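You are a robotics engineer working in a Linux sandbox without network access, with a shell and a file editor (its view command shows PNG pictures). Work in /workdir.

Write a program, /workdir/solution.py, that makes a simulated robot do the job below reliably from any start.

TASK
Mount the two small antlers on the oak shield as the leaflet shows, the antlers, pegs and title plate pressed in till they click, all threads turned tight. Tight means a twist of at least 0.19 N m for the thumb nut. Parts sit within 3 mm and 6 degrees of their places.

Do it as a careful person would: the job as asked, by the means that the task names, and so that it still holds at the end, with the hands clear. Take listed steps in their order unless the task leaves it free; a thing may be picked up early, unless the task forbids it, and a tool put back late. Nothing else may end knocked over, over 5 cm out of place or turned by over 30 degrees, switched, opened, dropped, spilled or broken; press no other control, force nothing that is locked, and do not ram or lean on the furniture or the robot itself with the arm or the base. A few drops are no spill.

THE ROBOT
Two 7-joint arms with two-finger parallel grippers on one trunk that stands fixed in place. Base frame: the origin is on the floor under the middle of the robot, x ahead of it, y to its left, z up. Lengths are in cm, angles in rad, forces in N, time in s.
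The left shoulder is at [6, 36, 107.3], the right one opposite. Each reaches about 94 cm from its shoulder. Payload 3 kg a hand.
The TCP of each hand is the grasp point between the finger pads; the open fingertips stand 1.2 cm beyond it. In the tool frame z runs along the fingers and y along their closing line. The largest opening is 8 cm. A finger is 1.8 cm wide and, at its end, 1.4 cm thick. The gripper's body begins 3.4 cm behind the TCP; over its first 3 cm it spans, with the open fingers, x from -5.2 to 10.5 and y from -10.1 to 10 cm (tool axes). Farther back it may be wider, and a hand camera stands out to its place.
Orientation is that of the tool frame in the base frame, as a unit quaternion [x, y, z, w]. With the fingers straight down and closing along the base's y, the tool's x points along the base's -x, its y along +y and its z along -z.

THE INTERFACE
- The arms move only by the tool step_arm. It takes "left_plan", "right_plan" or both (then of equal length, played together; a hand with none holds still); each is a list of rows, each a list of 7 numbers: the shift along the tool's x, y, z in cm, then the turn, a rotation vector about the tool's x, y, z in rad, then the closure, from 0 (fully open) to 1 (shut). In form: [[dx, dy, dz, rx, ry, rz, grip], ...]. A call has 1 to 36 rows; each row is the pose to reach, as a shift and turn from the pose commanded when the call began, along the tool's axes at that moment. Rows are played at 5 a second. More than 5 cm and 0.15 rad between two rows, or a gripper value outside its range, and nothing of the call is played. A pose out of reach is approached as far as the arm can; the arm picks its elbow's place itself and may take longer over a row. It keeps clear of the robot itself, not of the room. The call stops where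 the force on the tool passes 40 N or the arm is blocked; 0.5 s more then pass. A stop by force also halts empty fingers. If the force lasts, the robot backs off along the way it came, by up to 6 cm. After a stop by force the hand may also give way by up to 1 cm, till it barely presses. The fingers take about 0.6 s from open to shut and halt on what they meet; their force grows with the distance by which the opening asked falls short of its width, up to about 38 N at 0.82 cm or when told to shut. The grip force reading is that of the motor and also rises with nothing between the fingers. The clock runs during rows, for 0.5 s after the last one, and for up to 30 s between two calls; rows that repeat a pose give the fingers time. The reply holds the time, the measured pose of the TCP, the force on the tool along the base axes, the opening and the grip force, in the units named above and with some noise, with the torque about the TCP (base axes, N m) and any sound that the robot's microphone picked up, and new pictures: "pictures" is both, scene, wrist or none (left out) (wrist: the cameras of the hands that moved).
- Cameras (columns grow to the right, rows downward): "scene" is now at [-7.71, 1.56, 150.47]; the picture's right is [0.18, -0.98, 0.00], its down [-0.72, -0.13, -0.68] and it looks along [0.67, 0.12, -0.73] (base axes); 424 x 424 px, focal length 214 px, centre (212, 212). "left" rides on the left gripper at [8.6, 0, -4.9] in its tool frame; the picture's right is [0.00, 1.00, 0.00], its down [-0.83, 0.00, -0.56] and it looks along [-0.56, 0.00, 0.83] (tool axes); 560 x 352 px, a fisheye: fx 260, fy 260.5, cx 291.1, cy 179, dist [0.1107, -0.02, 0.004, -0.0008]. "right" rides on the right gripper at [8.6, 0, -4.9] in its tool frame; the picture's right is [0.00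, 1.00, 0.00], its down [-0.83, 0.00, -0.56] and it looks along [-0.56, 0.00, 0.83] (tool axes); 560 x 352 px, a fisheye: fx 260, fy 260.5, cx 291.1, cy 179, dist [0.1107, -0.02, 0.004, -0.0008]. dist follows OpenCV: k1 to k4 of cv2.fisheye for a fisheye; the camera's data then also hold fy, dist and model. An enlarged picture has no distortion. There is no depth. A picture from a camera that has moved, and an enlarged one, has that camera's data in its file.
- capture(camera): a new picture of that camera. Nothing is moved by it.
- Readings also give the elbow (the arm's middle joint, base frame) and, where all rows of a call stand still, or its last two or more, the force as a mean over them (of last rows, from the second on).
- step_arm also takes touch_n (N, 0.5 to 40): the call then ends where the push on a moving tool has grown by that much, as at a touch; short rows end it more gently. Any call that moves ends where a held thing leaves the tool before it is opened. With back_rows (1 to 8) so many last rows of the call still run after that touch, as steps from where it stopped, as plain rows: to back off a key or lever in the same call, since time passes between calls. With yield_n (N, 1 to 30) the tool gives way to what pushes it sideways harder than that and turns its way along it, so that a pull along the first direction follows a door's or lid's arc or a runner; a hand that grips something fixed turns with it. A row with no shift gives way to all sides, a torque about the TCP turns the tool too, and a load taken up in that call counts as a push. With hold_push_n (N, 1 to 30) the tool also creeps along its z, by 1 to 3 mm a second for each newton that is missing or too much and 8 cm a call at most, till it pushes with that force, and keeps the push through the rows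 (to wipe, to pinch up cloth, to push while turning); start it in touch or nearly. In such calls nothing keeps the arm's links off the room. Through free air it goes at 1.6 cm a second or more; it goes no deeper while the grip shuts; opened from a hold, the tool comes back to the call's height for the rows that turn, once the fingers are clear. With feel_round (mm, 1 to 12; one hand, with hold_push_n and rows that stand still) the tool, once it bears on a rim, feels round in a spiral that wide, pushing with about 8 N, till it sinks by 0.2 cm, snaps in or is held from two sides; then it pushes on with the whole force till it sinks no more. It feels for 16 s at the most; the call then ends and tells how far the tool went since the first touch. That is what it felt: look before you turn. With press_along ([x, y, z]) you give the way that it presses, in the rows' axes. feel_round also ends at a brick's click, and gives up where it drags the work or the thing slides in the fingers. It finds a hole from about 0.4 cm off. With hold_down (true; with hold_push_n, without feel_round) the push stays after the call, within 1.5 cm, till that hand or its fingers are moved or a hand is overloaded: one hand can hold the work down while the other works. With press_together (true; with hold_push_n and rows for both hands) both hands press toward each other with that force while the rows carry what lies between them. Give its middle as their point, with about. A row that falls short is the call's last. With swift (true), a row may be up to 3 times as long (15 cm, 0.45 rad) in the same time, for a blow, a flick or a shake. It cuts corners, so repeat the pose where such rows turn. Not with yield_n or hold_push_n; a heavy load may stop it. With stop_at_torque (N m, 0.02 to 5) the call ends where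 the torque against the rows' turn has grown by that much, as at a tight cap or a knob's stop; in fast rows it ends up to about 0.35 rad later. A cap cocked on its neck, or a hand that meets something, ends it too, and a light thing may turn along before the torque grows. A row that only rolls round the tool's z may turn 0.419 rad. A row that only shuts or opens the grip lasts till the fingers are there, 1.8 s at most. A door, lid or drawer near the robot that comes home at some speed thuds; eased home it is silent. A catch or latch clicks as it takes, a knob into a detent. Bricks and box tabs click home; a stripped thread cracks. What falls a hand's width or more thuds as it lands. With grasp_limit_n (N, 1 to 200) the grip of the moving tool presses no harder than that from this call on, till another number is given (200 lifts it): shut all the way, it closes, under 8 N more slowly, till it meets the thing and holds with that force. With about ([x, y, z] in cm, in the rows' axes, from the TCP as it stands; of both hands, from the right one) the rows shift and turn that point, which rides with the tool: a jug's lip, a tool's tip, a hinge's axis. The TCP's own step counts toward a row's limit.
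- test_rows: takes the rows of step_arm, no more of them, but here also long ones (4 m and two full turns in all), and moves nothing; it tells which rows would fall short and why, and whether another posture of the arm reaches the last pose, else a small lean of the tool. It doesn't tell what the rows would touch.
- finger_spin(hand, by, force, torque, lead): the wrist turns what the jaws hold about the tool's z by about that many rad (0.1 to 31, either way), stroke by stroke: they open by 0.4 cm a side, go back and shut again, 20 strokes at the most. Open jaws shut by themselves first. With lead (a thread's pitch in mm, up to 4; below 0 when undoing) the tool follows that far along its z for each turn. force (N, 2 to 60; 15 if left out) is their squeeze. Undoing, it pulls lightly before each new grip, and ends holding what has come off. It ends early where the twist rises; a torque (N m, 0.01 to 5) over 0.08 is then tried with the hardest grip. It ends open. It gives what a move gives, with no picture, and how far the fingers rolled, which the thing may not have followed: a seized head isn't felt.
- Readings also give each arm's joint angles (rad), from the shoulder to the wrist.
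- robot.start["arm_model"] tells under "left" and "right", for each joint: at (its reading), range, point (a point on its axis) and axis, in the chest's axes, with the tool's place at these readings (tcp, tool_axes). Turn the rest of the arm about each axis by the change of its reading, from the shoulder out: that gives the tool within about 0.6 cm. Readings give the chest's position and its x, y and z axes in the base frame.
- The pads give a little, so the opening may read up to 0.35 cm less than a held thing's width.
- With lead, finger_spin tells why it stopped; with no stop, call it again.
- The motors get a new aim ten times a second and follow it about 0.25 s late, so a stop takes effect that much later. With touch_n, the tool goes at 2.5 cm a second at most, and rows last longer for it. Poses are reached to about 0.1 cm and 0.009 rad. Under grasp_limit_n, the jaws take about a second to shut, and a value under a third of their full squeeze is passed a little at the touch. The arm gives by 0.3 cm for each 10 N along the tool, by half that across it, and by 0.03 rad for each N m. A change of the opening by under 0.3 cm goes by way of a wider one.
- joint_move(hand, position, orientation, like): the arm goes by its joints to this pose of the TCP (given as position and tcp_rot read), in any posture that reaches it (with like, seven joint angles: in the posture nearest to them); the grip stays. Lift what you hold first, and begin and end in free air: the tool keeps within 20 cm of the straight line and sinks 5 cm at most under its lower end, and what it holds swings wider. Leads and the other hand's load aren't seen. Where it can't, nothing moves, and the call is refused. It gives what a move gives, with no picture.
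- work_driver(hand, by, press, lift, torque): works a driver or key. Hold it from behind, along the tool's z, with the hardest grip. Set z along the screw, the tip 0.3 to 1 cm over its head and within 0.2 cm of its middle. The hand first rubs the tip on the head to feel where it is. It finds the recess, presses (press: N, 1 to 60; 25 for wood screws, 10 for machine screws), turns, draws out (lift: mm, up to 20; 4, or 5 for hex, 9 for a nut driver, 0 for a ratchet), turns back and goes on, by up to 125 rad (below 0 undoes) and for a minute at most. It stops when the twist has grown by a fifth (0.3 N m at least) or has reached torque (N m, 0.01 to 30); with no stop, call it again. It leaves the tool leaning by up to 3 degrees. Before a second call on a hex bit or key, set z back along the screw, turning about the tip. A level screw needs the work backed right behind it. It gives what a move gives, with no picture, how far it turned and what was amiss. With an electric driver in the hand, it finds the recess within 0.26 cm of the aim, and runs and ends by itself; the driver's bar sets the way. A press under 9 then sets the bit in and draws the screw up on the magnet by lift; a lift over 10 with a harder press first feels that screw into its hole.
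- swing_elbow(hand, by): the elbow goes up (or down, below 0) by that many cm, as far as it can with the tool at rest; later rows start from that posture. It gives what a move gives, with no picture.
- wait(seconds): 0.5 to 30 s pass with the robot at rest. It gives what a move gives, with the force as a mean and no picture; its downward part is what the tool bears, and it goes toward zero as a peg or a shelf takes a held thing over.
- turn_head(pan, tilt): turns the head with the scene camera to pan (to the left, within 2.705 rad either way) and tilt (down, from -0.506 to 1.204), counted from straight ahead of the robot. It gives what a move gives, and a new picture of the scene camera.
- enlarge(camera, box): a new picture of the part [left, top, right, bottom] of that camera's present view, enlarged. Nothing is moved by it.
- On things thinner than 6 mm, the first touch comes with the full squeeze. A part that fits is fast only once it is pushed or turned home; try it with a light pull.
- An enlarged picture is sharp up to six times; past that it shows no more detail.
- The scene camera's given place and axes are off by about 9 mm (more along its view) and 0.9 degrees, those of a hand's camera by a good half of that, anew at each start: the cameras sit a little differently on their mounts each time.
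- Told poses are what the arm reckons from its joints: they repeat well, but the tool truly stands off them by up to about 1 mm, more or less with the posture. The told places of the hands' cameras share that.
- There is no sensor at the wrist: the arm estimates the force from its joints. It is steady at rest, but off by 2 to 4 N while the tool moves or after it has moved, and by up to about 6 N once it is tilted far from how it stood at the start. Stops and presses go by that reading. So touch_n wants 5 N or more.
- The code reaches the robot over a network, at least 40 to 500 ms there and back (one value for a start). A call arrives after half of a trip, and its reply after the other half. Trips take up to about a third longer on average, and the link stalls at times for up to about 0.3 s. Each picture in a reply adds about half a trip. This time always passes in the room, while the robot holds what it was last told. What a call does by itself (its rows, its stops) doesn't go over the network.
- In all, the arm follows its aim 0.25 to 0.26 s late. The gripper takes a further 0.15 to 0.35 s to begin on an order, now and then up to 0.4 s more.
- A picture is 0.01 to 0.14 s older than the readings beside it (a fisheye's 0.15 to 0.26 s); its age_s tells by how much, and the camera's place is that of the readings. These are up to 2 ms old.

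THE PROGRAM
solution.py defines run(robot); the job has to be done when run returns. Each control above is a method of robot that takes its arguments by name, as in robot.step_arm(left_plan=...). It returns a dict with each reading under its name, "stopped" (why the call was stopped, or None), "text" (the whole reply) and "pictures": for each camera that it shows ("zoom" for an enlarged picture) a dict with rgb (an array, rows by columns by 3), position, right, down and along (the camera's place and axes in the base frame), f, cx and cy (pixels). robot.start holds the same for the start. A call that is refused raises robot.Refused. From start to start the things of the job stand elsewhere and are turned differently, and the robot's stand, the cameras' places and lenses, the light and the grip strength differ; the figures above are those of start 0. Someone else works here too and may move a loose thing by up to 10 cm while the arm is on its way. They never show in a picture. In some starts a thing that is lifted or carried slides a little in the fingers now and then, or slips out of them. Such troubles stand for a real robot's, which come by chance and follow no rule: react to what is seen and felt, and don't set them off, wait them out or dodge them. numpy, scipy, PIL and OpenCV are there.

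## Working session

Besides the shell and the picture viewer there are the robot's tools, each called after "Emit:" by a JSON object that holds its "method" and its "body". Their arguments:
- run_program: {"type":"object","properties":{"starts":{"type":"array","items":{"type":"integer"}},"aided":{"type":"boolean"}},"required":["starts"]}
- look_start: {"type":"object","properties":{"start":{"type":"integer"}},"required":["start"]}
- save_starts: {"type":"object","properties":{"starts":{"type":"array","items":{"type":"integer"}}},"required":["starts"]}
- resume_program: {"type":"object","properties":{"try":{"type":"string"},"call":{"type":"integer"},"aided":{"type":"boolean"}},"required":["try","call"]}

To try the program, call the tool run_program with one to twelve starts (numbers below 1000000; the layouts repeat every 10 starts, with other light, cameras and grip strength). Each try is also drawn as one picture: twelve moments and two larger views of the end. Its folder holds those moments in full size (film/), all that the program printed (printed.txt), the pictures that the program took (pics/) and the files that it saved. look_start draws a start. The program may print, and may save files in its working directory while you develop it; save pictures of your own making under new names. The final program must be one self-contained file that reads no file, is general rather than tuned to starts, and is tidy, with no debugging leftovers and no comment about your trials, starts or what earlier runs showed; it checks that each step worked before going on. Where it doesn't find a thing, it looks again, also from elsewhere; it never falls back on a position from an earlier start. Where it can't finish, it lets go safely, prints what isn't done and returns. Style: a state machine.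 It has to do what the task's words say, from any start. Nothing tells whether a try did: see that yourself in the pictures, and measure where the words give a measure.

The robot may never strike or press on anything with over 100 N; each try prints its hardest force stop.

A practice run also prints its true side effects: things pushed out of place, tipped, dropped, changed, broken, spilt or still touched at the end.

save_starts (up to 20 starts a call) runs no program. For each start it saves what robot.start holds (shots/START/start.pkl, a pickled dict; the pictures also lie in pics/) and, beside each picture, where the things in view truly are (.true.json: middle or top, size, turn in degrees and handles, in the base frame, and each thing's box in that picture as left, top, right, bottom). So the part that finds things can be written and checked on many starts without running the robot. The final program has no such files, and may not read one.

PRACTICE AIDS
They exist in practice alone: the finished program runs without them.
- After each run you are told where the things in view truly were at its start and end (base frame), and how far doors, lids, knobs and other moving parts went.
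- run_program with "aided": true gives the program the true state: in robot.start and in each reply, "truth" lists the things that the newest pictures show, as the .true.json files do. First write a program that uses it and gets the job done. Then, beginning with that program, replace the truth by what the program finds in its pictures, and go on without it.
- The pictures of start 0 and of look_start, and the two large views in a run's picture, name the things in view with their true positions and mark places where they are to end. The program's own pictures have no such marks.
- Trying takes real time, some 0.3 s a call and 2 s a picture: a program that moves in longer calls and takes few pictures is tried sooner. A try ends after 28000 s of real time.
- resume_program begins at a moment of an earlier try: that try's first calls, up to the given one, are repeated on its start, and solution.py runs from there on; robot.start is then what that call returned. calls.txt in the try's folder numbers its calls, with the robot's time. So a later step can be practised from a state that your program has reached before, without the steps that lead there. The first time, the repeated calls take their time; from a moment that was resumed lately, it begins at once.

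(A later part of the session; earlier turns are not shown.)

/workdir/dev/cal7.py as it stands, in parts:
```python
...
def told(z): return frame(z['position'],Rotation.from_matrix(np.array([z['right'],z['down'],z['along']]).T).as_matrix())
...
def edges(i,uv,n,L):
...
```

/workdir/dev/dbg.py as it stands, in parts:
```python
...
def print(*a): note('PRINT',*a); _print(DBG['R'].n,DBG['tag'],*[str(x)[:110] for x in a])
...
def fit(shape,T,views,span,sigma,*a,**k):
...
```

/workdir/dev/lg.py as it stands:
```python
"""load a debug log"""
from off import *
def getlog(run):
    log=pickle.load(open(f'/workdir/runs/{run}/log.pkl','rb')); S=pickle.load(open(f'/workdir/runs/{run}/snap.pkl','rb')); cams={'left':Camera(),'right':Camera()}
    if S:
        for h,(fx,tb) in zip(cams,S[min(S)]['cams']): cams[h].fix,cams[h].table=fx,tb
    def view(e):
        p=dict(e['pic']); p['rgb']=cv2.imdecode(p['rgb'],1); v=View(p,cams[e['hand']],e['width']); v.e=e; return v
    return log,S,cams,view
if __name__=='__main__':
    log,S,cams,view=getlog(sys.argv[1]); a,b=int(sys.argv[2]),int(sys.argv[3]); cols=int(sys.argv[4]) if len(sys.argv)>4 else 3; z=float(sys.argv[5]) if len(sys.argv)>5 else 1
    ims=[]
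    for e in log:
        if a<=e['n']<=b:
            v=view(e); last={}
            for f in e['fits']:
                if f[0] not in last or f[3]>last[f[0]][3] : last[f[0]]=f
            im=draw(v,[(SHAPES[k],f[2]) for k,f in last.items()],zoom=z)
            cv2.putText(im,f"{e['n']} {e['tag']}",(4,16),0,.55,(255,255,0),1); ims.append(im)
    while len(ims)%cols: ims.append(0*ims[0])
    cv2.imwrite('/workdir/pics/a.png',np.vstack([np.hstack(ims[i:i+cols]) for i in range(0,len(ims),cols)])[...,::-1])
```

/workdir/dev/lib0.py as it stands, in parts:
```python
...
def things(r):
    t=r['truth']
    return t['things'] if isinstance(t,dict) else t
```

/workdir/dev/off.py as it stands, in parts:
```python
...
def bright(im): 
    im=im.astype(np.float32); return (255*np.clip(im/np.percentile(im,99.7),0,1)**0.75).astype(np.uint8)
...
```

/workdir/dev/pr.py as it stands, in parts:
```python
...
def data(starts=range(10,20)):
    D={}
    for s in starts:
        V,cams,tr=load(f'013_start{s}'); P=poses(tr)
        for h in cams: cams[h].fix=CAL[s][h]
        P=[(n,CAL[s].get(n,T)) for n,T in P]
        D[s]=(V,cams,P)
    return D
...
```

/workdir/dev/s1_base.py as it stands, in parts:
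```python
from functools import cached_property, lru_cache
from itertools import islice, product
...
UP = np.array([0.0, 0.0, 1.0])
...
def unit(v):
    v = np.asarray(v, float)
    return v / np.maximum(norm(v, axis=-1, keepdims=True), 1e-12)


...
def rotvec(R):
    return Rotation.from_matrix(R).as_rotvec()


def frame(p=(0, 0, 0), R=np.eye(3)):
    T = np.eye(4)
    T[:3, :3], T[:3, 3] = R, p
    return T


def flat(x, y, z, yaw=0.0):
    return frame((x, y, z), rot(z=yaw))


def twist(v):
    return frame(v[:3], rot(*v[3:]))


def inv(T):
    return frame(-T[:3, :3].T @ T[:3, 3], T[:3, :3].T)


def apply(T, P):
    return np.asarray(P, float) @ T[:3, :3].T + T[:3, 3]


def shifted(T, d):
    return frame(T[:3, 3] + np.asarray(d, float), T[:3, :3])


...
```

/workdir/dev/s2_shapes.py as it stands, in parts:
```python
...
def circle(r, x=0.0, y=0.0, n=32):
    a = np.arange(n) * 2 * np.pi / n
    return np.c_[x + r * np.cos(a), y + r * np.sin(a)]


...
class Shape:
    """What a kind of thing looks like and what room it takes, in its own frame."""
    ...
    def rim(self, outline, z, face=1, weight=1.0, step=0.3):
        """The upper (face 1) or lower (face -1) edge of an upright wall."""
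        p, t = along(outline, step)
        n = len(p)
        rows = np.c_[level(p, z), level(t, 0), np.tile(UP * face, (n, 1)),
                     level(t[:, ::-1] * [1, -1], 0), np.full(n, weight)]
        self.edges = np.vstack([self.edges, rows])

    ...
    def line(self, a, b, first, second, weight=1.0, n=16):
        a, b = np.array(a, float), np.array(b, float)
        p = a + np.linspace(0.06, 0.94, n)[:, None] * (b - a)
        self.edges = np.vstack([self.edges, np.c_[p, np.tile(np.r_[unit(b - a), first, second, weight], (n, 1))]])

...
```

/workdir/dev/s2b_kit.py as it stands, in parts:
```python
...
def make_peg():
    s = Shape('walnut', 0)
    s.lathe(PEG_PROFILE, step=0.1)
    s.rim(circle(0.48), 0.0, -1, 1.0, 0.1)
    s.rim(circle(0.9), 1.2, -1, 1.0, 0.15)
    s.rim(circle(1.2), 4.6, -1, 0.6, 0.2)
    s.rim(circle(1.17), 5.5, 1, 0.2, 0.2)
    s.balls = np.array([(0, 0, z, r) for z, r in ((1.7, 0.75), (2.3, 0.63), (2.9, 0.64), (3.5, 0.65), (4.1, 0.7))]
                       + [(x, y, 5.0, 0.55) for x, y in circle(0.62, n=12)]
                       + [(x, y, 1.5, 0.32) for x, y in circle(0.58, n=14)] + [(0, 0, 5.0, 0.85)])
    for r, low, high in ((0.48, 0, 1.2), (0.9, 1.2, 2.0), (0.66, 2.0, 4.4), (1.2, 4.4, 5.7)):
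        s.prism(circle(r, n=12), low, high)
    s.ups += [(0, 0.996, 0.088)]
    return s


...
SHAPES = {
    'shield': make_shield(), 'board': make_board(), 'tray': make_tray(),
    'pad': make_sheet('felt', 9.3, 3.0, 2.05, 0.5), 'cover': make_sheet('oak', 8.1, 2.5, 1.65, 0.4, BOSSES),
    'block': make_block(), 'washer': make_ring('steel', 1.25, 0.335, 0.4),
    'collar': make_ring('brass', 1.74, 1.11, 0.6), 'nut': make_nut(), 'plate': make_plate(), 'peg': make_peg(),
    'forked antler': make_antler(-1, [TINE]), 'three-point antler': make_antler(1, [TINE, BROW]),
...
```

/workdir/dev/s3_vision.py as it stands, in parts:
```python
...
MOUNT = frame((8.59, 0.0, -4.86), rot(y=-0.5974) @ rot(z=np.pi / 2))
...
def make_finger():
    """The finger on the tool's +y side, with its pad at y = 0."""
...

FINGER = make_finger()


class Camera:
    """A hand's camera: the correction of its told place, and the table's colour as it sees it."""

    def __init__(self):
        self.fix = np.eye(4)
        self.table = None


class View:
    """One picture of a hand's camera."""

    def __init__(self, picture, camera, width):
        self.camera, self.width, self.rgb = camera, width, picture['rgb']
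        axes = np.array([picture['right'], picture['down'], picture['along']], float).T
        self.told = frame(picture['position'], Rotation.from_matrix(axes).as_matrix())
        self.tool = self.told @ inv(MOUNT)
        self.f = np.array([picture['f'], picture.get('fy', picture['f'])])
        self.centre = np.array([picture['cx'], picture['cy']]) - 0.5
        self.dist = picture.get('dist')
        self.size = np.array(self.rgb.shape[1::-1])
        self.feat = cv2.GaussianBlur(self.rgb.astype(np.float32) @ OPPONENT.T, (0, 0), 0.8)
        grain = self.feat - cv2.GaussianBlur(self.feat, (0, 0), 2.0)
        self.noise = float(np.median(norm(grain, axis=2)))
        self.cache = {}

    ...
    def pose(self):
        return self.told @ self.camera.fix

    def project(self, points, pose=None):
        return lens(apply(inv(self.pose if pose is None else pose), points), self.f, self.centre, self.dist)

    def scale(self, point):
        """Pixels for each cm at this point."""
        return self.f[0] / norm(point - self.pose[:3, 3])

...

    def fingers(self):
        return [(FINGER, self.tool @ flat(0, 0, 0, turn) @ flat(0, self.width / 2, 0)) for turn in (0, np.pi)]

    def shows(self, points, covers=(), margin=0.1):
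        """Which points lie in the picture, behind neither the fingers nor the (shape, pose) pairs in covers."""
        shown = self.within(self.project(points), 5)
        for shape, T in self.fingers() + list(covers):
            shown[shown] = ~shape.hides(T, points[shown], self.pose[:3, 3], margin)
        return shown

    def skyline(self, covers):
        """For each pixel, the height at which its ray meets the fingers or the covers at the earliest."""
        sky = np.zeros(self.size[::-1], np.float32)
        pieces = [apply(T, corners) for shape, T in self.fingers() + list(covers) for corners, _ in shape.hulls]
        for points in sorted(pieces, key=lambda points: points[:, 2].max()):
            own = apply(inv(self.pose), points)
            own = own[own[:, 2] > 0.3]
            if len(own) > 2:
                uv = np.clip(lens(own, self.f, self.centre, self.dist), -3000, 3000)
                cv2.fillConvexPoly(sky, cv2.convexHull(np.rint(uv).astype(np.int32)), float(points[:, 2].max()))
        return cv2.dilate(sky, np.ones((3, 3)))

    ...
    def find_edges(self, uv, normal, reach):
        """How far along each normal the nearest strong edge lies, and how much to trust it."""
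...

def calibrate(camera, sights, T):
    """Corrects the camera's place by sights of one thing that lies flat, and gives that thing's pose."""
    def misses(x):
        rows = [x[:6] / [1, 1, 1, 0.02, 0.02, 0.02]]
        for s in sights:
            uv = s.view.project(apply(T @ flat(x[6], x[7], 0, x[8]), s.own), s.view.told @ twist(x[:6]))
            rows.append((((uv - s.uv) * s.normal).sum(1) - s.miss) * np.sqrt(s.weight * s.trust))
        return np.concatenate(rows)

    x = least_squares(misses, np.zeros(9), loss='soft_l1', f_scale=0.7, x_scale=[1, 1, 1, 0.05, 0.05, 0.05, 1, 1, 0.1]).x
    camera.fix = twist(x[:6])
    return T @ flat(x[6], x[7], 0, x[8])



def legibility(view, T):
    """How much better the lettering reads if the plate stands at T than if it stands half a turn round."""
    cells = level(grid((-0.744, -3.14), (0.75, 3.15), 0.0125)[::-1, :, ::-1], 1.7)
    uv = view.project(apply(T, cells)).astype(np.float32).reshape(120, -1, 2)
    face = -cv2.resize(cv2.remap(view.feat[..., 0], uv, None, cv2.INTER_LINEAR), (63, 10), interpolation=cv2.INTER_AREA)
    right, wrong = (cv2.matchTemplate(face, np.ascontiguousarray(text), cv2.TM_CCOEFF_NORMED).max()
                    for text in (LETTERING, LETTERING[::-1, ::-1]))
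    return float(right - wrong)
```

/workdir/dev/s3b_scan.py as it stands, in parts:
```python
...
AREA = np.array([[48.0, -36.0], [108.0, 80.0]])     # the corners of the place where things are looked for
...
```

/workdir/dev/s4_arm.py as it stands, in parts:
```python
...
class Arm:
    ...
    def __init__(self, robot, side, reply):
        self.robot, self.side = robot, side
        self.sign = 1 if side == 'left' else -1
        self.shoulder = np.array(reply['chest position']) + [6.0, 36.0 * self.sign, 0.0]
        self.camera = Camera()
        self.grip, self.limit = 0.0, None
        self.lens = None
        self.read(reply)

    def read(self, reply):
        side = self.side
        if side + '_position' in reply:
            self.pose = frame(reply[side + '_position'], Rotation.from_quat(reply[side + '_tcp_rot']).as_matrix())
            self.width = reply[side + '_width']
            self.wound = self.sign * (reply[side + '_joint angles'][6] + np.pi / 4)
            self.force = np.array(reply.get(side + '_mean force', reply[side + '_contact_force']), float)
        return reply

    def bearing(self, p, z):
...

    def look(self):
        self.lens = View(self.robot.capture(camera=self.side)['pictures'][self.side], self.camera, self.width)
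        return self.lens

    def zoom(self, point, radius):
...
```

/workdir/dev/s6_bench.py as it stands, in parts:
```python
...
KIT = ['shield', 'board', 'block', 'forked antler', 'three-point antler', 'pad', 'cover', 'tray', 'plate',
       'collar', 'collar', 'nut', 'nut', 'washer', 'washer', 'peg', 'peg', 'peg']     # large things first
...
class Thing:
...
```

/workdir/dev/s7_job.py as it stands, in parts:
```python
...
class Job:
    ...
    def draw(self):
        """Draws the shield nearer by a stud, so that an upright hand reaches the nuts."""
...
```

```bash
cd /workdir/dev && cat > lz.py <<'E'
"""lz.py RUN kind n n n ... : crops round the fit of kind"""
from lg import *
log,S,cams,view=getlog(sys.argv[1]); ims=[]
for a in sys.argv[2:]:
    kind,n=a.split(':'); e=[e for e in log if e['n']==int(n)][0]; v=view(e)
    fs=[f for f in e['fits'] if f[0].startswith(kind)]; f=max(fs,key=lambda f:f[3]); sh=SHAPES[f[0]]
    z=5; im=draw(v,[(sh,f[2])],zoom=z); c=v.project(apply(f[2],sh.middle))*z; h=max(40,1.25*sh.radius*v.scale(apply(f[2],sh.middle)))*z
    im=cv2.copyMakeBorder(im,900,900,900,900,0)[int(c[1]-h)+900:int(c[1]+h)+900,int(c[0]-h)+900:int(c[0]+h)+900]
    im=cv2.resize(im,(480,480),interpolation=cv2.INTER_AREA); cv2.putText(im,a+f' {f[3]:.2f}',(4,16),0,.55,(255,255,0),1); ims.append(im)
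cols=min(4,len(ims))
while len(ims)%cols: ims.append(0*ims[0])
cv2.imwrite('/workdir/pics/a.png',np.vstack([np.hstack(ims[i:i+cols]) for i in range(0,len(ims),cols)])[...,::-1])
E
python3 lz.py 017_start20 col:231 col:234 col:242 wash:129 peg:379 peg:382 peg:434 peg:464
```

```text
(no output)
```

View /workdir/pics/a.png

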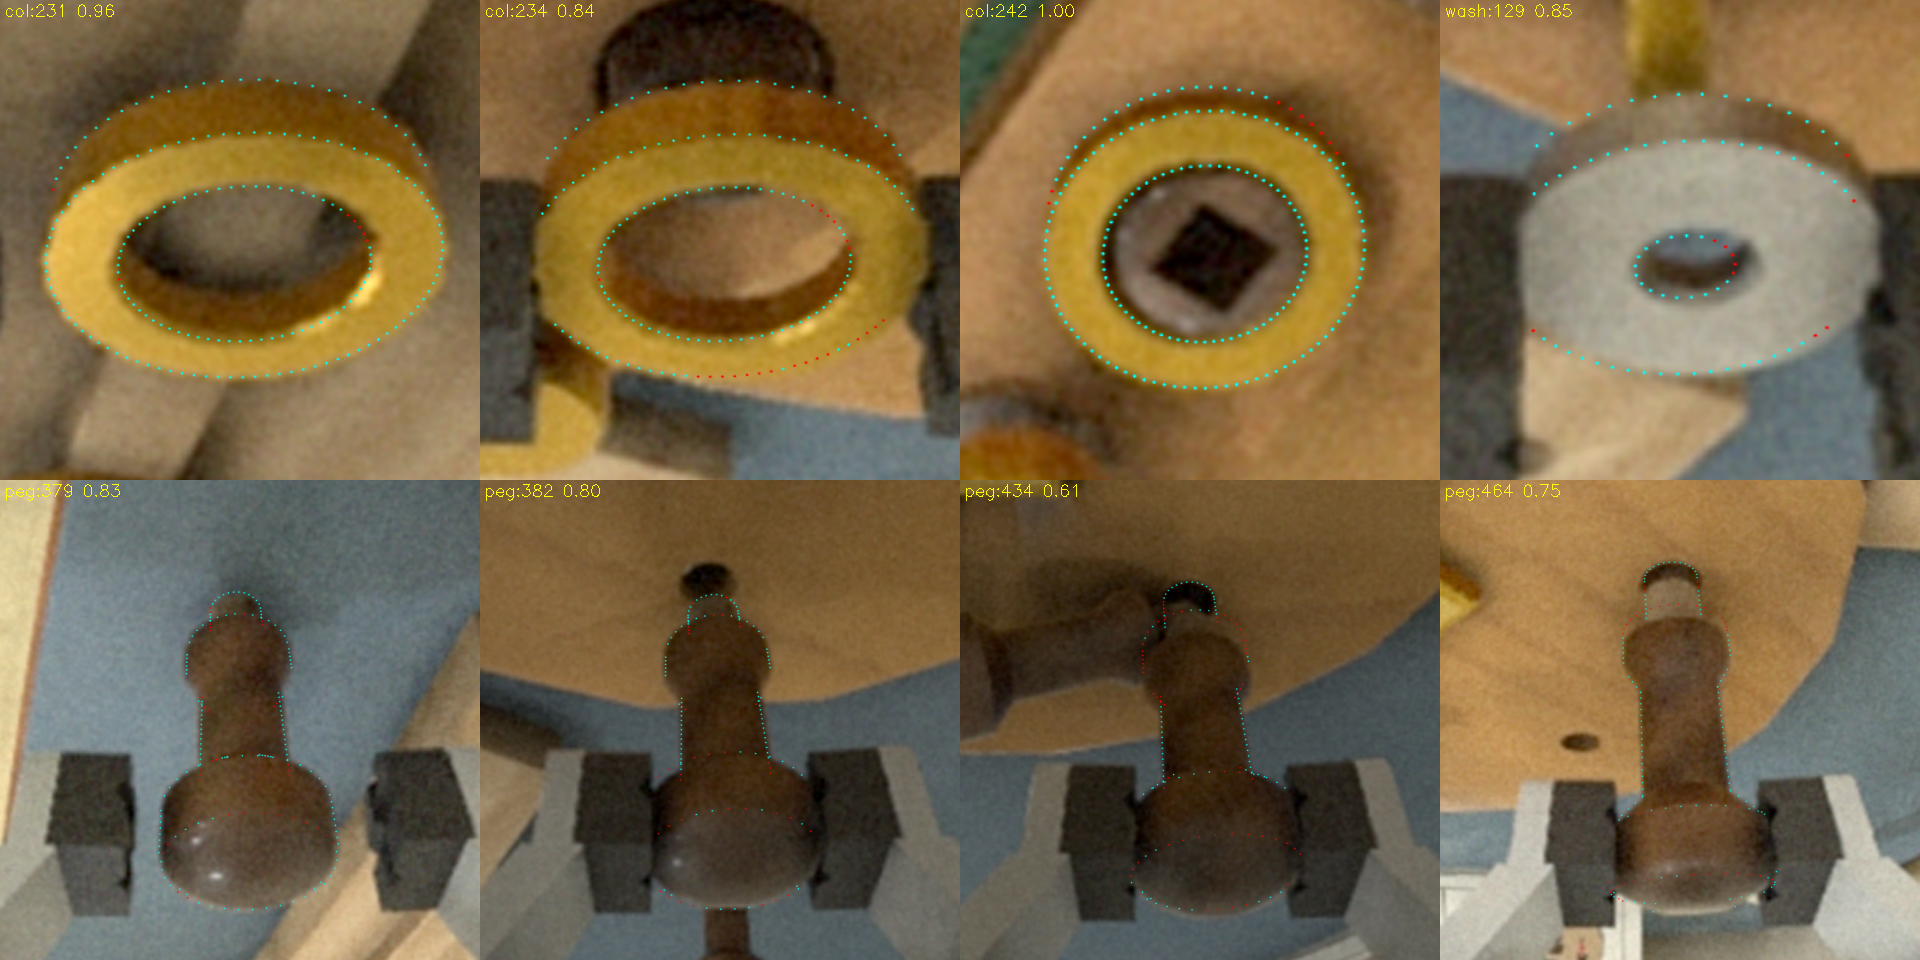

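```bash
cd /workdir/dev && cat > u4.py <<'E'
from lg import *
log,S,cams,view=getlog('017_start20')
V=[view(e) for e in log[:18] if e['hand']=='left']
im=np.mean([v.rgb for v in V],0); v=V[0]; print(v.width)
z=6; out=[]
for sgn,(a,b) in zip((-1,1),((150,240),(380,470))):
    big=cv2.resize(bright(im),None,fx=z,fy=z,interpolation=cv2.INTER_CUBIC)
    for x in (-.9,.9):
        for y in (0,.7,1.4):
            for zz in (-.6,.3,1.2):
                u=(v.project(apply(v.tool,[x,sgn*(v.width/2+y),zz]))+.5)*z-.5
                cv2.circle(big,tuple(int(t) for t in u),3,(255,0,0) if x>0 else (0,255,0),-1)
    out.append(big[225*z:335*z,a*z:b*z])
one=cv2.resize(bright(V[7].rgb),None,fx=z,fy=z,interpolation=cv2.INTER_CUBIC)
out+=[one[225*z:335*z,380*z:470*z]]
cv2.imwrite('/workdir/pics/a.png',np.hstack(out)[...,::-1])
print(cams['left'].fix)
E
python3 u4.py
```

```text
8.0
[[ 1.    -0.001 -0.005 -0.709]
 [ 0.001  1.     0.004  0.749]
 [ 0.005 -0.004  1.    -0.706]
 [ 0.     0.     0.     1.   ]]
```

View /workdir/pics/a.png

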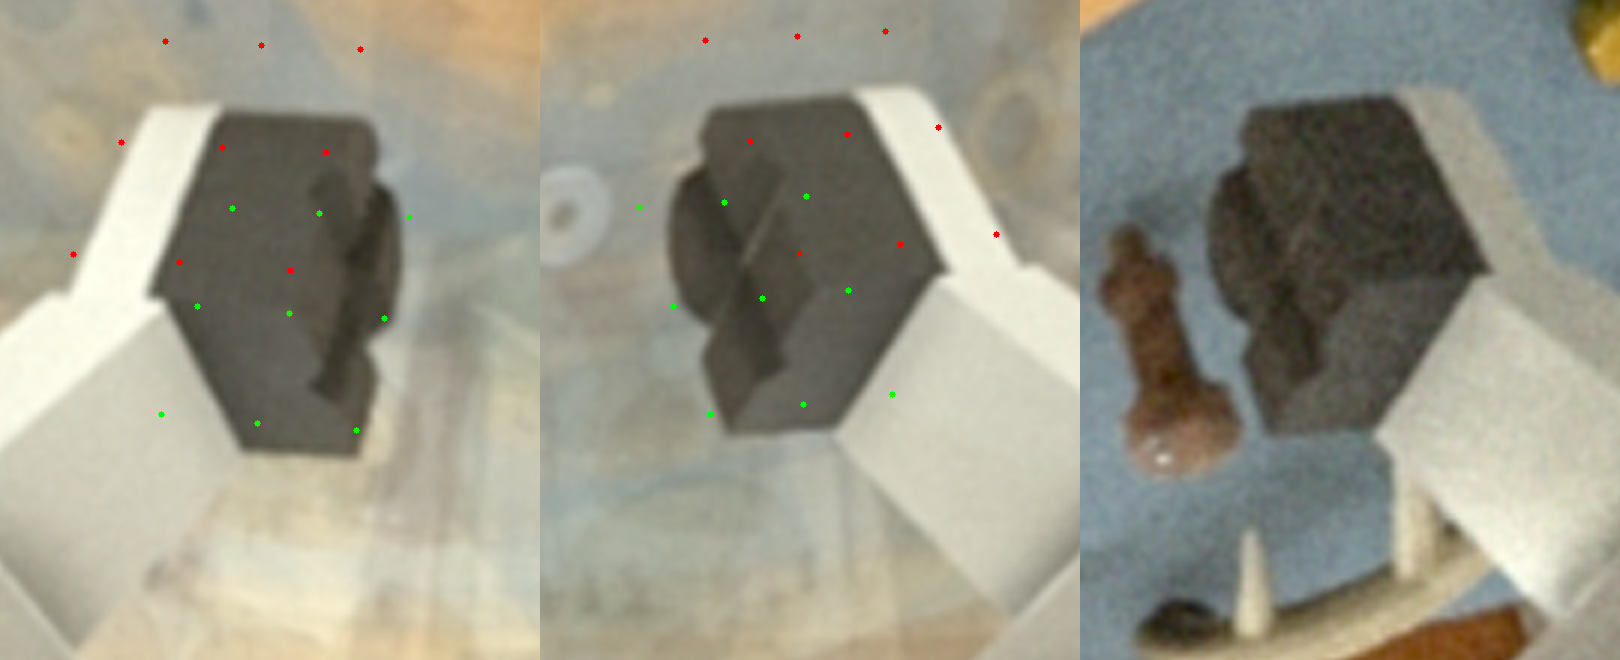

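```bash
cd /workdir/dev && cat > u5.py <<'E'
from pr import *
from lg import getlog
D=data(); C=[]
for s,(V,cams,P) in D.items():
    for h in cams:
        vs=[v for v in V if v.hand==h and v.tag=='survey'][:4]; C.append((f'{s}{h[0]}',vs))
log,S,cams,view=getlog('017_start20')
for h in cams: C.append(('20'+h[0],[view(e) for e in log[:18] if e['hand']==h][:4]))
def lines(p):
    t=np.linspace(0,1,8)[:,None]; L=[]
    for sg in (1,-1):
        for a,b in (((.87,p[0],p[4]+.2),(.87,p[1],.45)),((.65,p[2],p[4]),(-.65,p[3],p[4]))):
            a,b=(np.array([q[0],sg*(4+q[1]),q[2]]) for q in (a,b)); L.append((a+t*(b-a),unit(b-a)))
    return L
def meas(p,reach):
    R=[]
    for name,vs in C:
        row=[]
        for P,d in lines(p):
            o=[]
            for v in vs:
                uv=v.project(apply(v.tool,P)); n=unit(v.project(apply(v.tool,P+1e-3*d))-uv)[:,::-1]*[1,-1]
                off,tr=v.find_edges(uv,n,reach); o.append(off)
            row.append((v,uv,n,np.median(o,0)))
        R.append(row)
    return R
p=np.array([.85,.85,.75,.75,-.82])
for reach in (6,5,5):
    R=meas(p,reach)
    def res(q): return np.concatenate([((v.project(apply(v.tool,P))-uv)*n).sum(1)-off for row in R for (v,uv,n,off),(P,d) in zip(row,lines(np.r_[q,p[4]]))])
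    p[:4]=least_squares(res,p[:4],loss='soft_l1').x; print(p)
R=meas(p,5)
for (name,vs),row in zip(C,R):
    m=np.array([off.mean() for v,uv,n,off in row]); N=np.array([n.mean(0) for v,uv,n,off in row])
    print(name,m.round(1),'sd',np.array([off.std() for v,uv,n,off in row]).round(2),'shift px',np.linalg.solve(N[:2],m[:2]).round(1),np.linalg.solve(N[2:],m[2:]).round(1), vs[0].camera.fix[:3,3].round(2))
E
python3 u5.py
```

```text
[ 0.933  0.939  0.708  0.704 -0.82 ]
[ 0.935  0.939  0.704  0.713 -0.82 ]
[ 0.935  0.939  0.703  0.716 -0.82 ]
10l [-0.6  1.1 -0.7 -0.3] sd [0.15 0.13 0.11 0.2 ] shift px [0.9 0.7] [0.3 1. ] [ 0.18 -0.18 -0.34]
10r [-0.7 -3.1 -1.1  4.1] sd [1.2  0.82 0.41 1.06] shift px [-0.8 -3.7] [ 2.7 -3.2] [0.08 0.1  1.23]
11l [-0.6  3.1 -0.5 -2.3] sd [0.18 0.09 0.03 0.22] shift px [1.9 2.7] [-0.7  3.2] [-0.3   0.25 -0.17]
11r [ 0.  -3.1  0.3  3.2] sd [0.09 0.75 0.15 0.46] shift px [-1.4 -3.2] [ 1.3 -3.5] [0.   0.24 1.06]
12l [-0.4  1.8 -0.6 -1.5] sd [0.15 0.15 0.17 0.19] shift px [1.2 1.5] [-0.3  2.3] [-0.48  0.26 -0.07]
12r [ 0.1 -1.7 -0.3  1.6] sd [0.11 0.69 0.09 0.16] shift px [-0.8 -1.8] [ 0.9 -1.6] [-0.44 -0.49 -0.56]
13l [ 0.5  2.3  0.3 -2.7] sd [0.19 0.18 0.06 0.26] shift px [0.8 3.2] [-1.5  2.8] [-0.1   0.11 -1.01]
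13r [-0.3 -1.9 -0.2  3.4] sd [0.93 0.7  0.69 0.28] shift px [-0.7 -2.6] [ 1.7 -3.6] [ 0.26 -0.14 -0.77]
14l [ 2.7  2.3 -3.5 -1.7] sd [0.14 0.2  0.06 0.2 ] shift px [-0.5  5.2] [1.3 5.4] [-0.02  0.96  0.02]
14r [-0.8 -3.  -0.3  2.5] sd [0.89 0.86 1.61 1.07] shift px [-0.9 -3.9] [ 1.4 -2.4] [-0.13  0.32  0.21]
15l [-1.   1.4 -0.2 -0.8] sd [0.21 0.2  0.18 0.13] shift px [1.3 0.5] [-0.3  1.1] [-0.21  0.37 -0.45]
15r [-0.5 -0.5 -0.9  1.2] sd [0.14 0.72 0.05 0.08] shift px [ 0.1 -1.1] [ 1.2 -0.5] [-0.12  0.28 -0.55]
16l [-0.2  1.1 -0.3 -0.8] sd [0.13 0.07 0.2  0.16] shift px [0.6 1. ] [-0.2  1.2] [ 0.06 -0.26 -0.7 ]
16r [-0.7  1.1  1.4 -1.9] sd [0.14 0.32 0.15 0.14] shift px [0.9 0.5] [-1.7  0.7] [-0.62 -0.22 -1.51]
17l [-0.2  1.3  0.4 -1. ] sd [0.14 0.07 0.04 0.2 ] shift px [0.7 1.3] [-0.7  0.7] [ 0.36 -0.02 -0.24]
17r [ 0.  -2.8 -0.3  2.9] sd [1.14 0.82 0.23 1.86] shift px [-1.2 -3. ] [ 1.5 -2.7] [ 0.2  -0.29  0.64]
18l [-1.1  0.8 -0.4  0.4] sd [0.19 0.2  0.09 0.14] shift px [ 1.1 -0.3] [ 0.5 -0. ] [ 0.28  0.15 -0.51]
18r [-0.3 -3.4 -0.3  3.1] sd [1.02 1.23 0.15 2.29] shift px [-1.4 -3.7] [ 1.6 -2.9] [-0.3   0.37  1.2 ]
19l [-0.5  0.2 -0.2  0.9] sd [0.2  0.07 0.06 0.22] shift px [ 0.4 -0.3] [ 0.5 -0.7] [0.54 0.02 0.38]
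19r [ 0.1 -1.  -0.6  0.9] sd [0.11 0.74 0.12 0.08] shift px [-0.5 -1. ] [ 0.8 -0.5] [ 0.04  0.01 -0.05]
20l [-0.6  2.8 -1.8 -1.1] sd [0.11 0.13 0.08 0.15] shift px [1.8 2.4] [0.6 3.6] [-0.71  0.75 -0.71]
20r [-1.  -1.9 -1.   2.9] sd [0.15 0.54 0.08 0.58] shift px [-0.1 -2.9] [ 2.  -2.2] [-0.2  -0.27  0.33]
```

```bash
cd /workdir/dev && cat > u6.py <<'E'
from lg import *
run=sys.argv[1]
log,S,cams,view=getlog(run)
class B(Bench):
    def __init__(s): s.things=[Thing(k) for k in KIT]; s.shield,s.board=s.things[:2]; s.table=AREA
PADS=Shape()
for sg in (1,-1):
    PADS.line((.87,sg*4.937,-.62),(.87,sg*4.937,.45),np.array([1.,0,0]),-UP,1.0,8); PADS.line((.65,sg*4.71,-.82),(-.65,sg*4.71,-.82),np.array([1.,0,0]),-UP,1.0,8)
def padsights(views):
    out=[]
    for v in views:
        P=apply(v.tool,PADS.edges[:,:3]); uv=v.project(P); n=unit(v.project(P+1e-3*PADS.edges[:,3:6]@v.tool[:3,:3].T)-uv)[:,::-1]*[1,-1]
        off,tr=v.find_edges(uv,n,6.0); out.append((v,P,uv,n,off,tr))
    return out
def calib(cam,sights,T,wf,zfree,slack,far_w=1):
    ps=padsights([s.view for s in sights[-4:]]); n=len(sights)
    def misses(x):
        rows=[x[:6]/[1,1,1,.02,.02,.02],[x[9]/zfree]]; rows.append(x[10:]/np.tile([slack]*3+[slack/40]*3,n))
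        for k,s in enumerate(sights):
            uv=s.view.project(apply(T@flat(x[6],x[7],x[9],x[8]),s.own),s.view.tool@twist(x[10+6*k:16+6*k])@MOUNT@twist(x[:6]))
            rows.append((((uv-s.uv)*s.normal).sum(1)-s.miss)*np.sqrt(s.weight*s.trust)*(1 if k>=n-4 else far_w)*.5)
        for v,P,uv0,nn,off,tr in ps:
            rows.append((((v.project(P,v.told@twist(x[:6]))-uv0)*nn).sum(1)-off)*np.sqrt(tr)*wf)
        return np.concatenate(rows)
    x=least_squares(misses,np.zeros(10+6*n),loss='soft_l1',f_scale=.7,x_scale='jac').x
    cam.fix=twist(x[:6]); return x,np.array([ (((v.project(P)-uv0)*nn).sum(1)-off).reshape(4,8).mean(1) for v,P,uv0,nn,off,tr in ps]).mean(0)
n0=min(S); th=S[n0]['things']
for h,k in (('left',0),('right',1)):
    V=[view(e) for e in log if e['n']<=n0 and e['hand']==h]; sh=SHAPES[th[k][0]]; T=th[k][1]; fix0=cams[h].fix
    fits=[fit(sh,T,[v],[.3,.3,.3,0,0,0],[1,1,1,.02,.02,.05]) for v in V]; 
    print(h,[f'{f.match:.2f}/{f.seen:.2f}' for f in fits])
    for f in fits: print('   ',f.pose[:3,3]-T[:3,3],np.degrees(rotvec(f.pose[:3,:3]@T[:3,:3].T)))
    si=[f.sights[0] for f in fits if f.seen>.5 and f.match>.5]
    for args in ((0,1e-4,1e-4),(0,1e-4,.03),(0,1e-4,1e-4,.01),(.5,1e-4,.03),(.5,.1,.03),(.5,.1,.01),(.5,.1,1e-4)):
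        cams[h].fix=fix0; x,r=calib(cams[h],si,T,*args); print(args,x[:3],np.degrees(x[3:6]),'dz',x[9].round(3),x[6:8],'pads',r.round(1))
E
python3 u6.py 017_start20
```

```text
left ['0.90/1.00', '0.86/0.99', '0.87/1.00', '0.98/0.50', '1.00/0.83', '0.99/0.81', '1.00/0.92', '0.97/0.97', '0.95/0.97', '0.98/0.92']
    [-0.192 -0.097  0.126] [ 0.167 -0.432  0.001]
    [-0.254  0.001  0.084] [-0.264 -0.744  0.045]
    [ 0.055 -0.031 -0.077] [ 0.05   0.133 -0.229]
    [-0.009 -0.163 -0.077] [ 0.065 -0.078  0.076]
    [-0.046  0.029 -0.03 ] [ 0.208  0.045 -0.126]
    [-0.048  0.068 -0.044] [-0.183  0.002  0.05 ]
    [-0.002  0.005 -0.063] [ 0.162 -0.043  0.087]
    [ 0.051 -0.009 -0.004] [ 0.23   0.272 -0.151]
    [-0.01  -0.009 -0.014] [-0.191  0.096 -0.133]
    [-0.013  0.011  0.018] [-0.323  0.157 -0.112]
(0, 0.0001, 0.0001) [-0.73   0.733 -0.705] [-0.27  -0.241  0.057] dz -0.0 [0.005 0.008] pads [ 0.7 -2.8  1.6  1.2]
(0, 0.0001, 0.03) [-0.708  0.743 -0.703] [-0.231 -0.262  0.126] dz -0.0 [0.006 0.028] pads [ 0.8 -3.   1.9  0.9]
(0, 0.0001, 0.0001, 0.01) [-0.809  0.678 -0.714] [-0.408 -0.066  0.02 ] dz -0.0 [ 0.002 -0.013] pads [ 0.4 -2.1  0.   2.1]
(0.5, 0.0001, 0.03) [-0.778  0.64  -0.632] [-0.369 -0.166  0.129] dz -0.0 [0.009 0.014] pads [ 0.2 -0.3  0.3  0.4]
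(0.5, 0.1, 0.03) [-0.78   0.648 -0.615] [-0.305 -0.156  0.133] dz -0.108 [0.007 0.009] pads [0.  0.  0.4 0. ]
(0.5, 0.1, 0.01) [-0.774  0.647 -0.611] [-0.317 -0.164  0.123] dz -0.118 [0.01  0.007] pads [ 0.1 -0.   0.5 -0.1]
(0.5, 0.1, 0.0001) [-0.773  0.639 -0.608] [-0.336 -0.168  0.093] dz -0.125 [0.006 0.001] pads [ 0.2  0.1  0.6 -0.2]
right ['0.98/1.00', '0.97/1.00', '0.94/0.92', '0.98/0.92', '0.98/0.96', '0.95/1.00', '0.99/0.95', '0.95/1.00']
    [ 0.021 -0.014 -0.017] [ 0.033 -0.195  0.111]
    [-0.053  0.003  0.066] [ 0.094 -0.047  0.232]
    [ 0.077 -0.01   0.131] [0.071 0.016 0.097]
    [ 0.007 -0.048 -0.053] [0.027 0.027 0.171]
    [-0.044 -0.037  0.056] [ 0.098 -0.08  -0.063]
    [0.01  0.057 0.012] [ 0.028 -0.201 -0.133]
    [-0.013 -0.013 -0.052] [ 0.152 -0.197 -0.056]
    [-0.008  0.004 -0.022] [ 0.066  0.065 -0.012]
(0, 0.0001, 0.0001) [-0.201 -0.269  0.331] [-0.004  0.147  0.096] dz 0.0 [-0.001 -0.002] pads [ 0.9  1.9  1.1 -2.8]
(0, 0.0001, 0.03) [-0.231 -0.249  0.333] [0.035 0.199 0.075] dz 0.0 [-0.004 -0.002] pads [ 0.3  2.1  0.8 -2.4]
(0, 0.0001, 0.0001, 0.01) [-0.077 -0.193  0.314] [ 0.224 -0.192  0.548] dz -0.0 [ 0.    -0.007] pads [ 0.7  0.8  2.  -2.9]
(0.5, 0.0001, 0.03) [-0.254 -0.194  0.254] [0.119 0.24  0.093] dz 0.0 [-0.007 -0.007] pads [-0.1  0.4  0.3 -0.2]
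(0.5, 0.1, 0.03) [-0.245 -0.205  0.246] [0.03  0.212 0.133] dz 0.102 [-0.004 -0.007] pads [0.  0.1 0.2 0. ]
(0.5, 0.1, 0.01) [-0.238 -0.206  0.247] [0.023 0.197 0.155] dz 0.106 [-0.005 -0.001] pads [ 0.1  0.   0.2 -0. ]
(0.5, 0.1, 0.0001) [-0.231 -0.201  0.247] [0.036 0.199 0.16 ] dz 0.1 [-0.    -0.004] pads [ 0.2 -0.1  0.5 -0.1]
```

```bash
cd /workdir/dev && python3 - <<'E'
def sub(f,pairs):
    s=open(f).read()
    for a,b in pairs:
        assert s.count(a)==1,(f,a,s.count(a))
        s=s.replace(a,b)
    open(f,'w').write(s)
s=open('s3_vision.py').read()
cal=s[s.index('def calibrate('):s.index('def legibility(')]
sub('s3_vision.py',[
('''FINGER = make_finger()
''','''def make_seams():
    """Where the dark pads meet the pale fingers of the open hand."""
    s = Shape()
    for side in (1, -1):
        s.line((0.87, side * 4.937, -0.62), (0.87, side * 4.937, 0.45), UP, UP, n=8)
        s.line((0.65, side * 4.71, -0.82), (-0.65, side * 4.71, -0.82), UP, UP, n=8)
    return s.edges


FINGER, SEAMS = make_finger(), make_seams()
'''),
('''    """A hand's camera: the correction of its told place, and the table's colour as it sees it."""

    def __init__(self):
        self.fix = np.eye(4)
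        self.table = None
''','''    """What is learnt about a hand's camera."""

    def __init__(self):
        self.fix = np.eye(4)        # how it sits on its mount
        self.rise = 0.0             # how much higher its hand stands than the arm tells
        self.table = None           # the table's colour as it sees it
'''),
('''    def __init__(self, picture, camera, width):
        self.camera, self.width, self.rgb = camera, width, picture['rgb']
''','''    def __init__(self, picture, camera, width, load=()):
        self.camera, self.width, self.rgb = camera, width, picture['rgb']
        self.load = load            # (shape, pose in the tool's frame) of what the hand holds
'''),
('''        self.tool = self.told @ inv(MOUNT)
''',''),
('''        return self.told @ self.camera.fix
''','''        return shifted(self.told, self.camera.rise * UP) @ self.camera.fix

    @property
    def tool(self):
        return shifted(self.told, self.camera.rise * UP) @ inv(MOUNT)
'''),
('''    def fingers(self):
        return [(FINGER, self.tool @ flat(0, 0, 0, turn) @ flat(0, self.width / 2, 0)) for turn in (0, np.pi)]
''','''    def hand(self):
        fingers = [(FINGER, flat(0, 0, 0, turn) @ flat(0, self.width / 2, 0)) for turn in (0, np.pi)]
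        return [(shape, self.tool @ T) for shape, T in (*fingers, *self.load)]
'''),
('behind neither the fingers nor','behind neither the hand nor'),
('for shape, T in self.fingers() + list(covers):','for shape, T in self.hand() + list(covers):'),
('meets the fingers or the covers','meets the hand or the covers'),
('for shape, T in self.fingers() + list(covers) for','for shape, T in self.hand() + list(covers) for'),
(cal,'''def calibrate(camera, sights, T, close_up):
    """Corrects the camera by sights of a flat thing at about T, and if close_up by the fingers; gives its pose."""
    seams = []
    for view in (s.view for s in sights if close_up and s.view.width > 7.9):
        uv, ahead = (view.project(apply(view.tool, SEAMS[:, :3] + step * SEAMS[:, 3:6])) for step in (0, 1e-3))
        normal = unit(ahead - uv)[:, ::-1] * [1, -1]
        seams.append((view, uv, normal, *view.find_edges(uv, normal, 6.0)))

    def misses(x):
        rows = [x[:6] / [1, 1, 1, 0.02, 0.02, 0.02], x[6:7] / 0.1]
        for s in sights:
            pose = shifted(s.view.told, x[6] * UP) @ twist(x[:6])
            uv = s.view.project(apply(T @ flat(x[7], x[8], 0, x[9]), s.own), pose)
            rows.append(0.5 * (((uv - s.uv) * s.normal).sum(1) - s.miss) * np.sqrt(s.weight * s.trust))
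        for view, uv, normal, miss, trust in seams:
            now = view.project(SEAMS[:, :3], MOUNT @ twist(x[:6]))
            rows.append(0.4 * (((now - uv) * normal).sum(1) - miss) * np.sqrt(trust))
        return np.concatenate(rows)

    x = least_squares(misses, np.zeros(10), loss='soft_l1', f_scale=0.5, x_scale='jac').x
    camera.fix, camera.rise = twist(x[:6]), x[6]
    return T @ flat(x[7], x[8], 0, x[9])


'''),
])
sub('s2b_kit.py',[("s.rim(circle(0.48), 0.0, -1, 1.0, 0.1)","s.rim(circle(0.48), 0.0, -1, 0.3, 0.1)"),
("s.rim(circle(0.9), 1.2, -1, 1.0, 0.15)","s.rim(circle(0.9), 1.2, -1, 1.5, 0.1)")])
s=open('s4_arm.py').read()
sub('s4_arm.py',[
('''        self.grip, self.limit = 0.0, None
        self.lens = None
        self.read(reply)
''','''        self.grip = 0.0
        self.load = None            # the thing that it holds
        self.grasp = None           # the tool's pose in the frame of that thing
        self.clicked = False        # whether a catch was heard to take, and not to give since
        self.read(reply)

    @property
    def pose(self):
        return shifted(self.told, self.camera.rise * UP)
'''),
('''            self.pose = frame(reply[side''','''            self.told = frame(reply[side'''),
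('''            self.force = np.array(reply.get(side + '_mean force', reply[side + '_contact_force']), float)
        return reply
''','''        for sound in re.findall(r'\\b(snap|click|pop)\\b', ' '.join(re.findall('heard:.*', reply['text']))):
            self.clicked = sound != 'pop'
        if self.load:
            self.load.pose = self.pose @ inv(self.grasp)
        return reply

    def hold(self, thing, T):
        """Notes that the thing, which stands at T, is in the hand."""
        self.load, self.grasp, thing.pose = thing, inv(T) @ self.pose, T
'''),
(s[s.index('    def look(self):'):],'''    def look(self):
        load = [(self.load.shape, inv(self.grasp))] if self.load else []
        return View(self.robot.capture(camera=self.side)['pictures'][self.side], self.camera, self.width, load)
'''),
])
sub('s1_base.py',[('from functools import','import re\nfrom functools import')])
E
python3 - <<'E'
import pickle
s=pickle.load(open('/workdir/shots/0/start.pkl','rb')) if __import__('os').path.exists('/workdir/shots/0/start.pkl') else None
print(None if s is None else [(k,type(v).__name__) for k,v in s.items()])
E
grep -h -o "heard:[^|]*" /workdir/runs/*/trace.txt /workdir/runs/*/printed.txt | sort | uniq -c; cat /workdir/runs/017_start20/calls.txt | sed -n '176,180p'
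```

```text
[('stopped', 'NoneType'), ('text', 'str'), ('time', 'float'), ('left_position', 'list'), ('left_tcp_rot', 'list'), ('left_contact_force', 'list'), ('left_ft_torque', 'list'), ('left_width', 'float'), ('left_gripper_force', 'float'), ('left_joint angles', 'list'), ('left_elbow', 'list'), ('right_position', 'list'), ('right_tcp_rot', 'list'), ('right_contact_force', 'list'), ('right_ft_torque', 'list'), ('right_width', 'float'), ('right_gripper_force', 'float'), ('right_joint angles', 'list'), ('right_elbow', 'list'), ('chest position', 'list'), ('chest axes', 'list'), ('head pan, tilt', 'list'), ('pictures', 'dict'), ('arm_model', 'dict')]
      2 heard: pop
      4 heard: snap
      2 heard: snap 
176 311.4 s step_arm
177 312.4 s step_arm
178 364.2 s finger_spin
179 364.3 s capture
180 366.5 s step_arm
```

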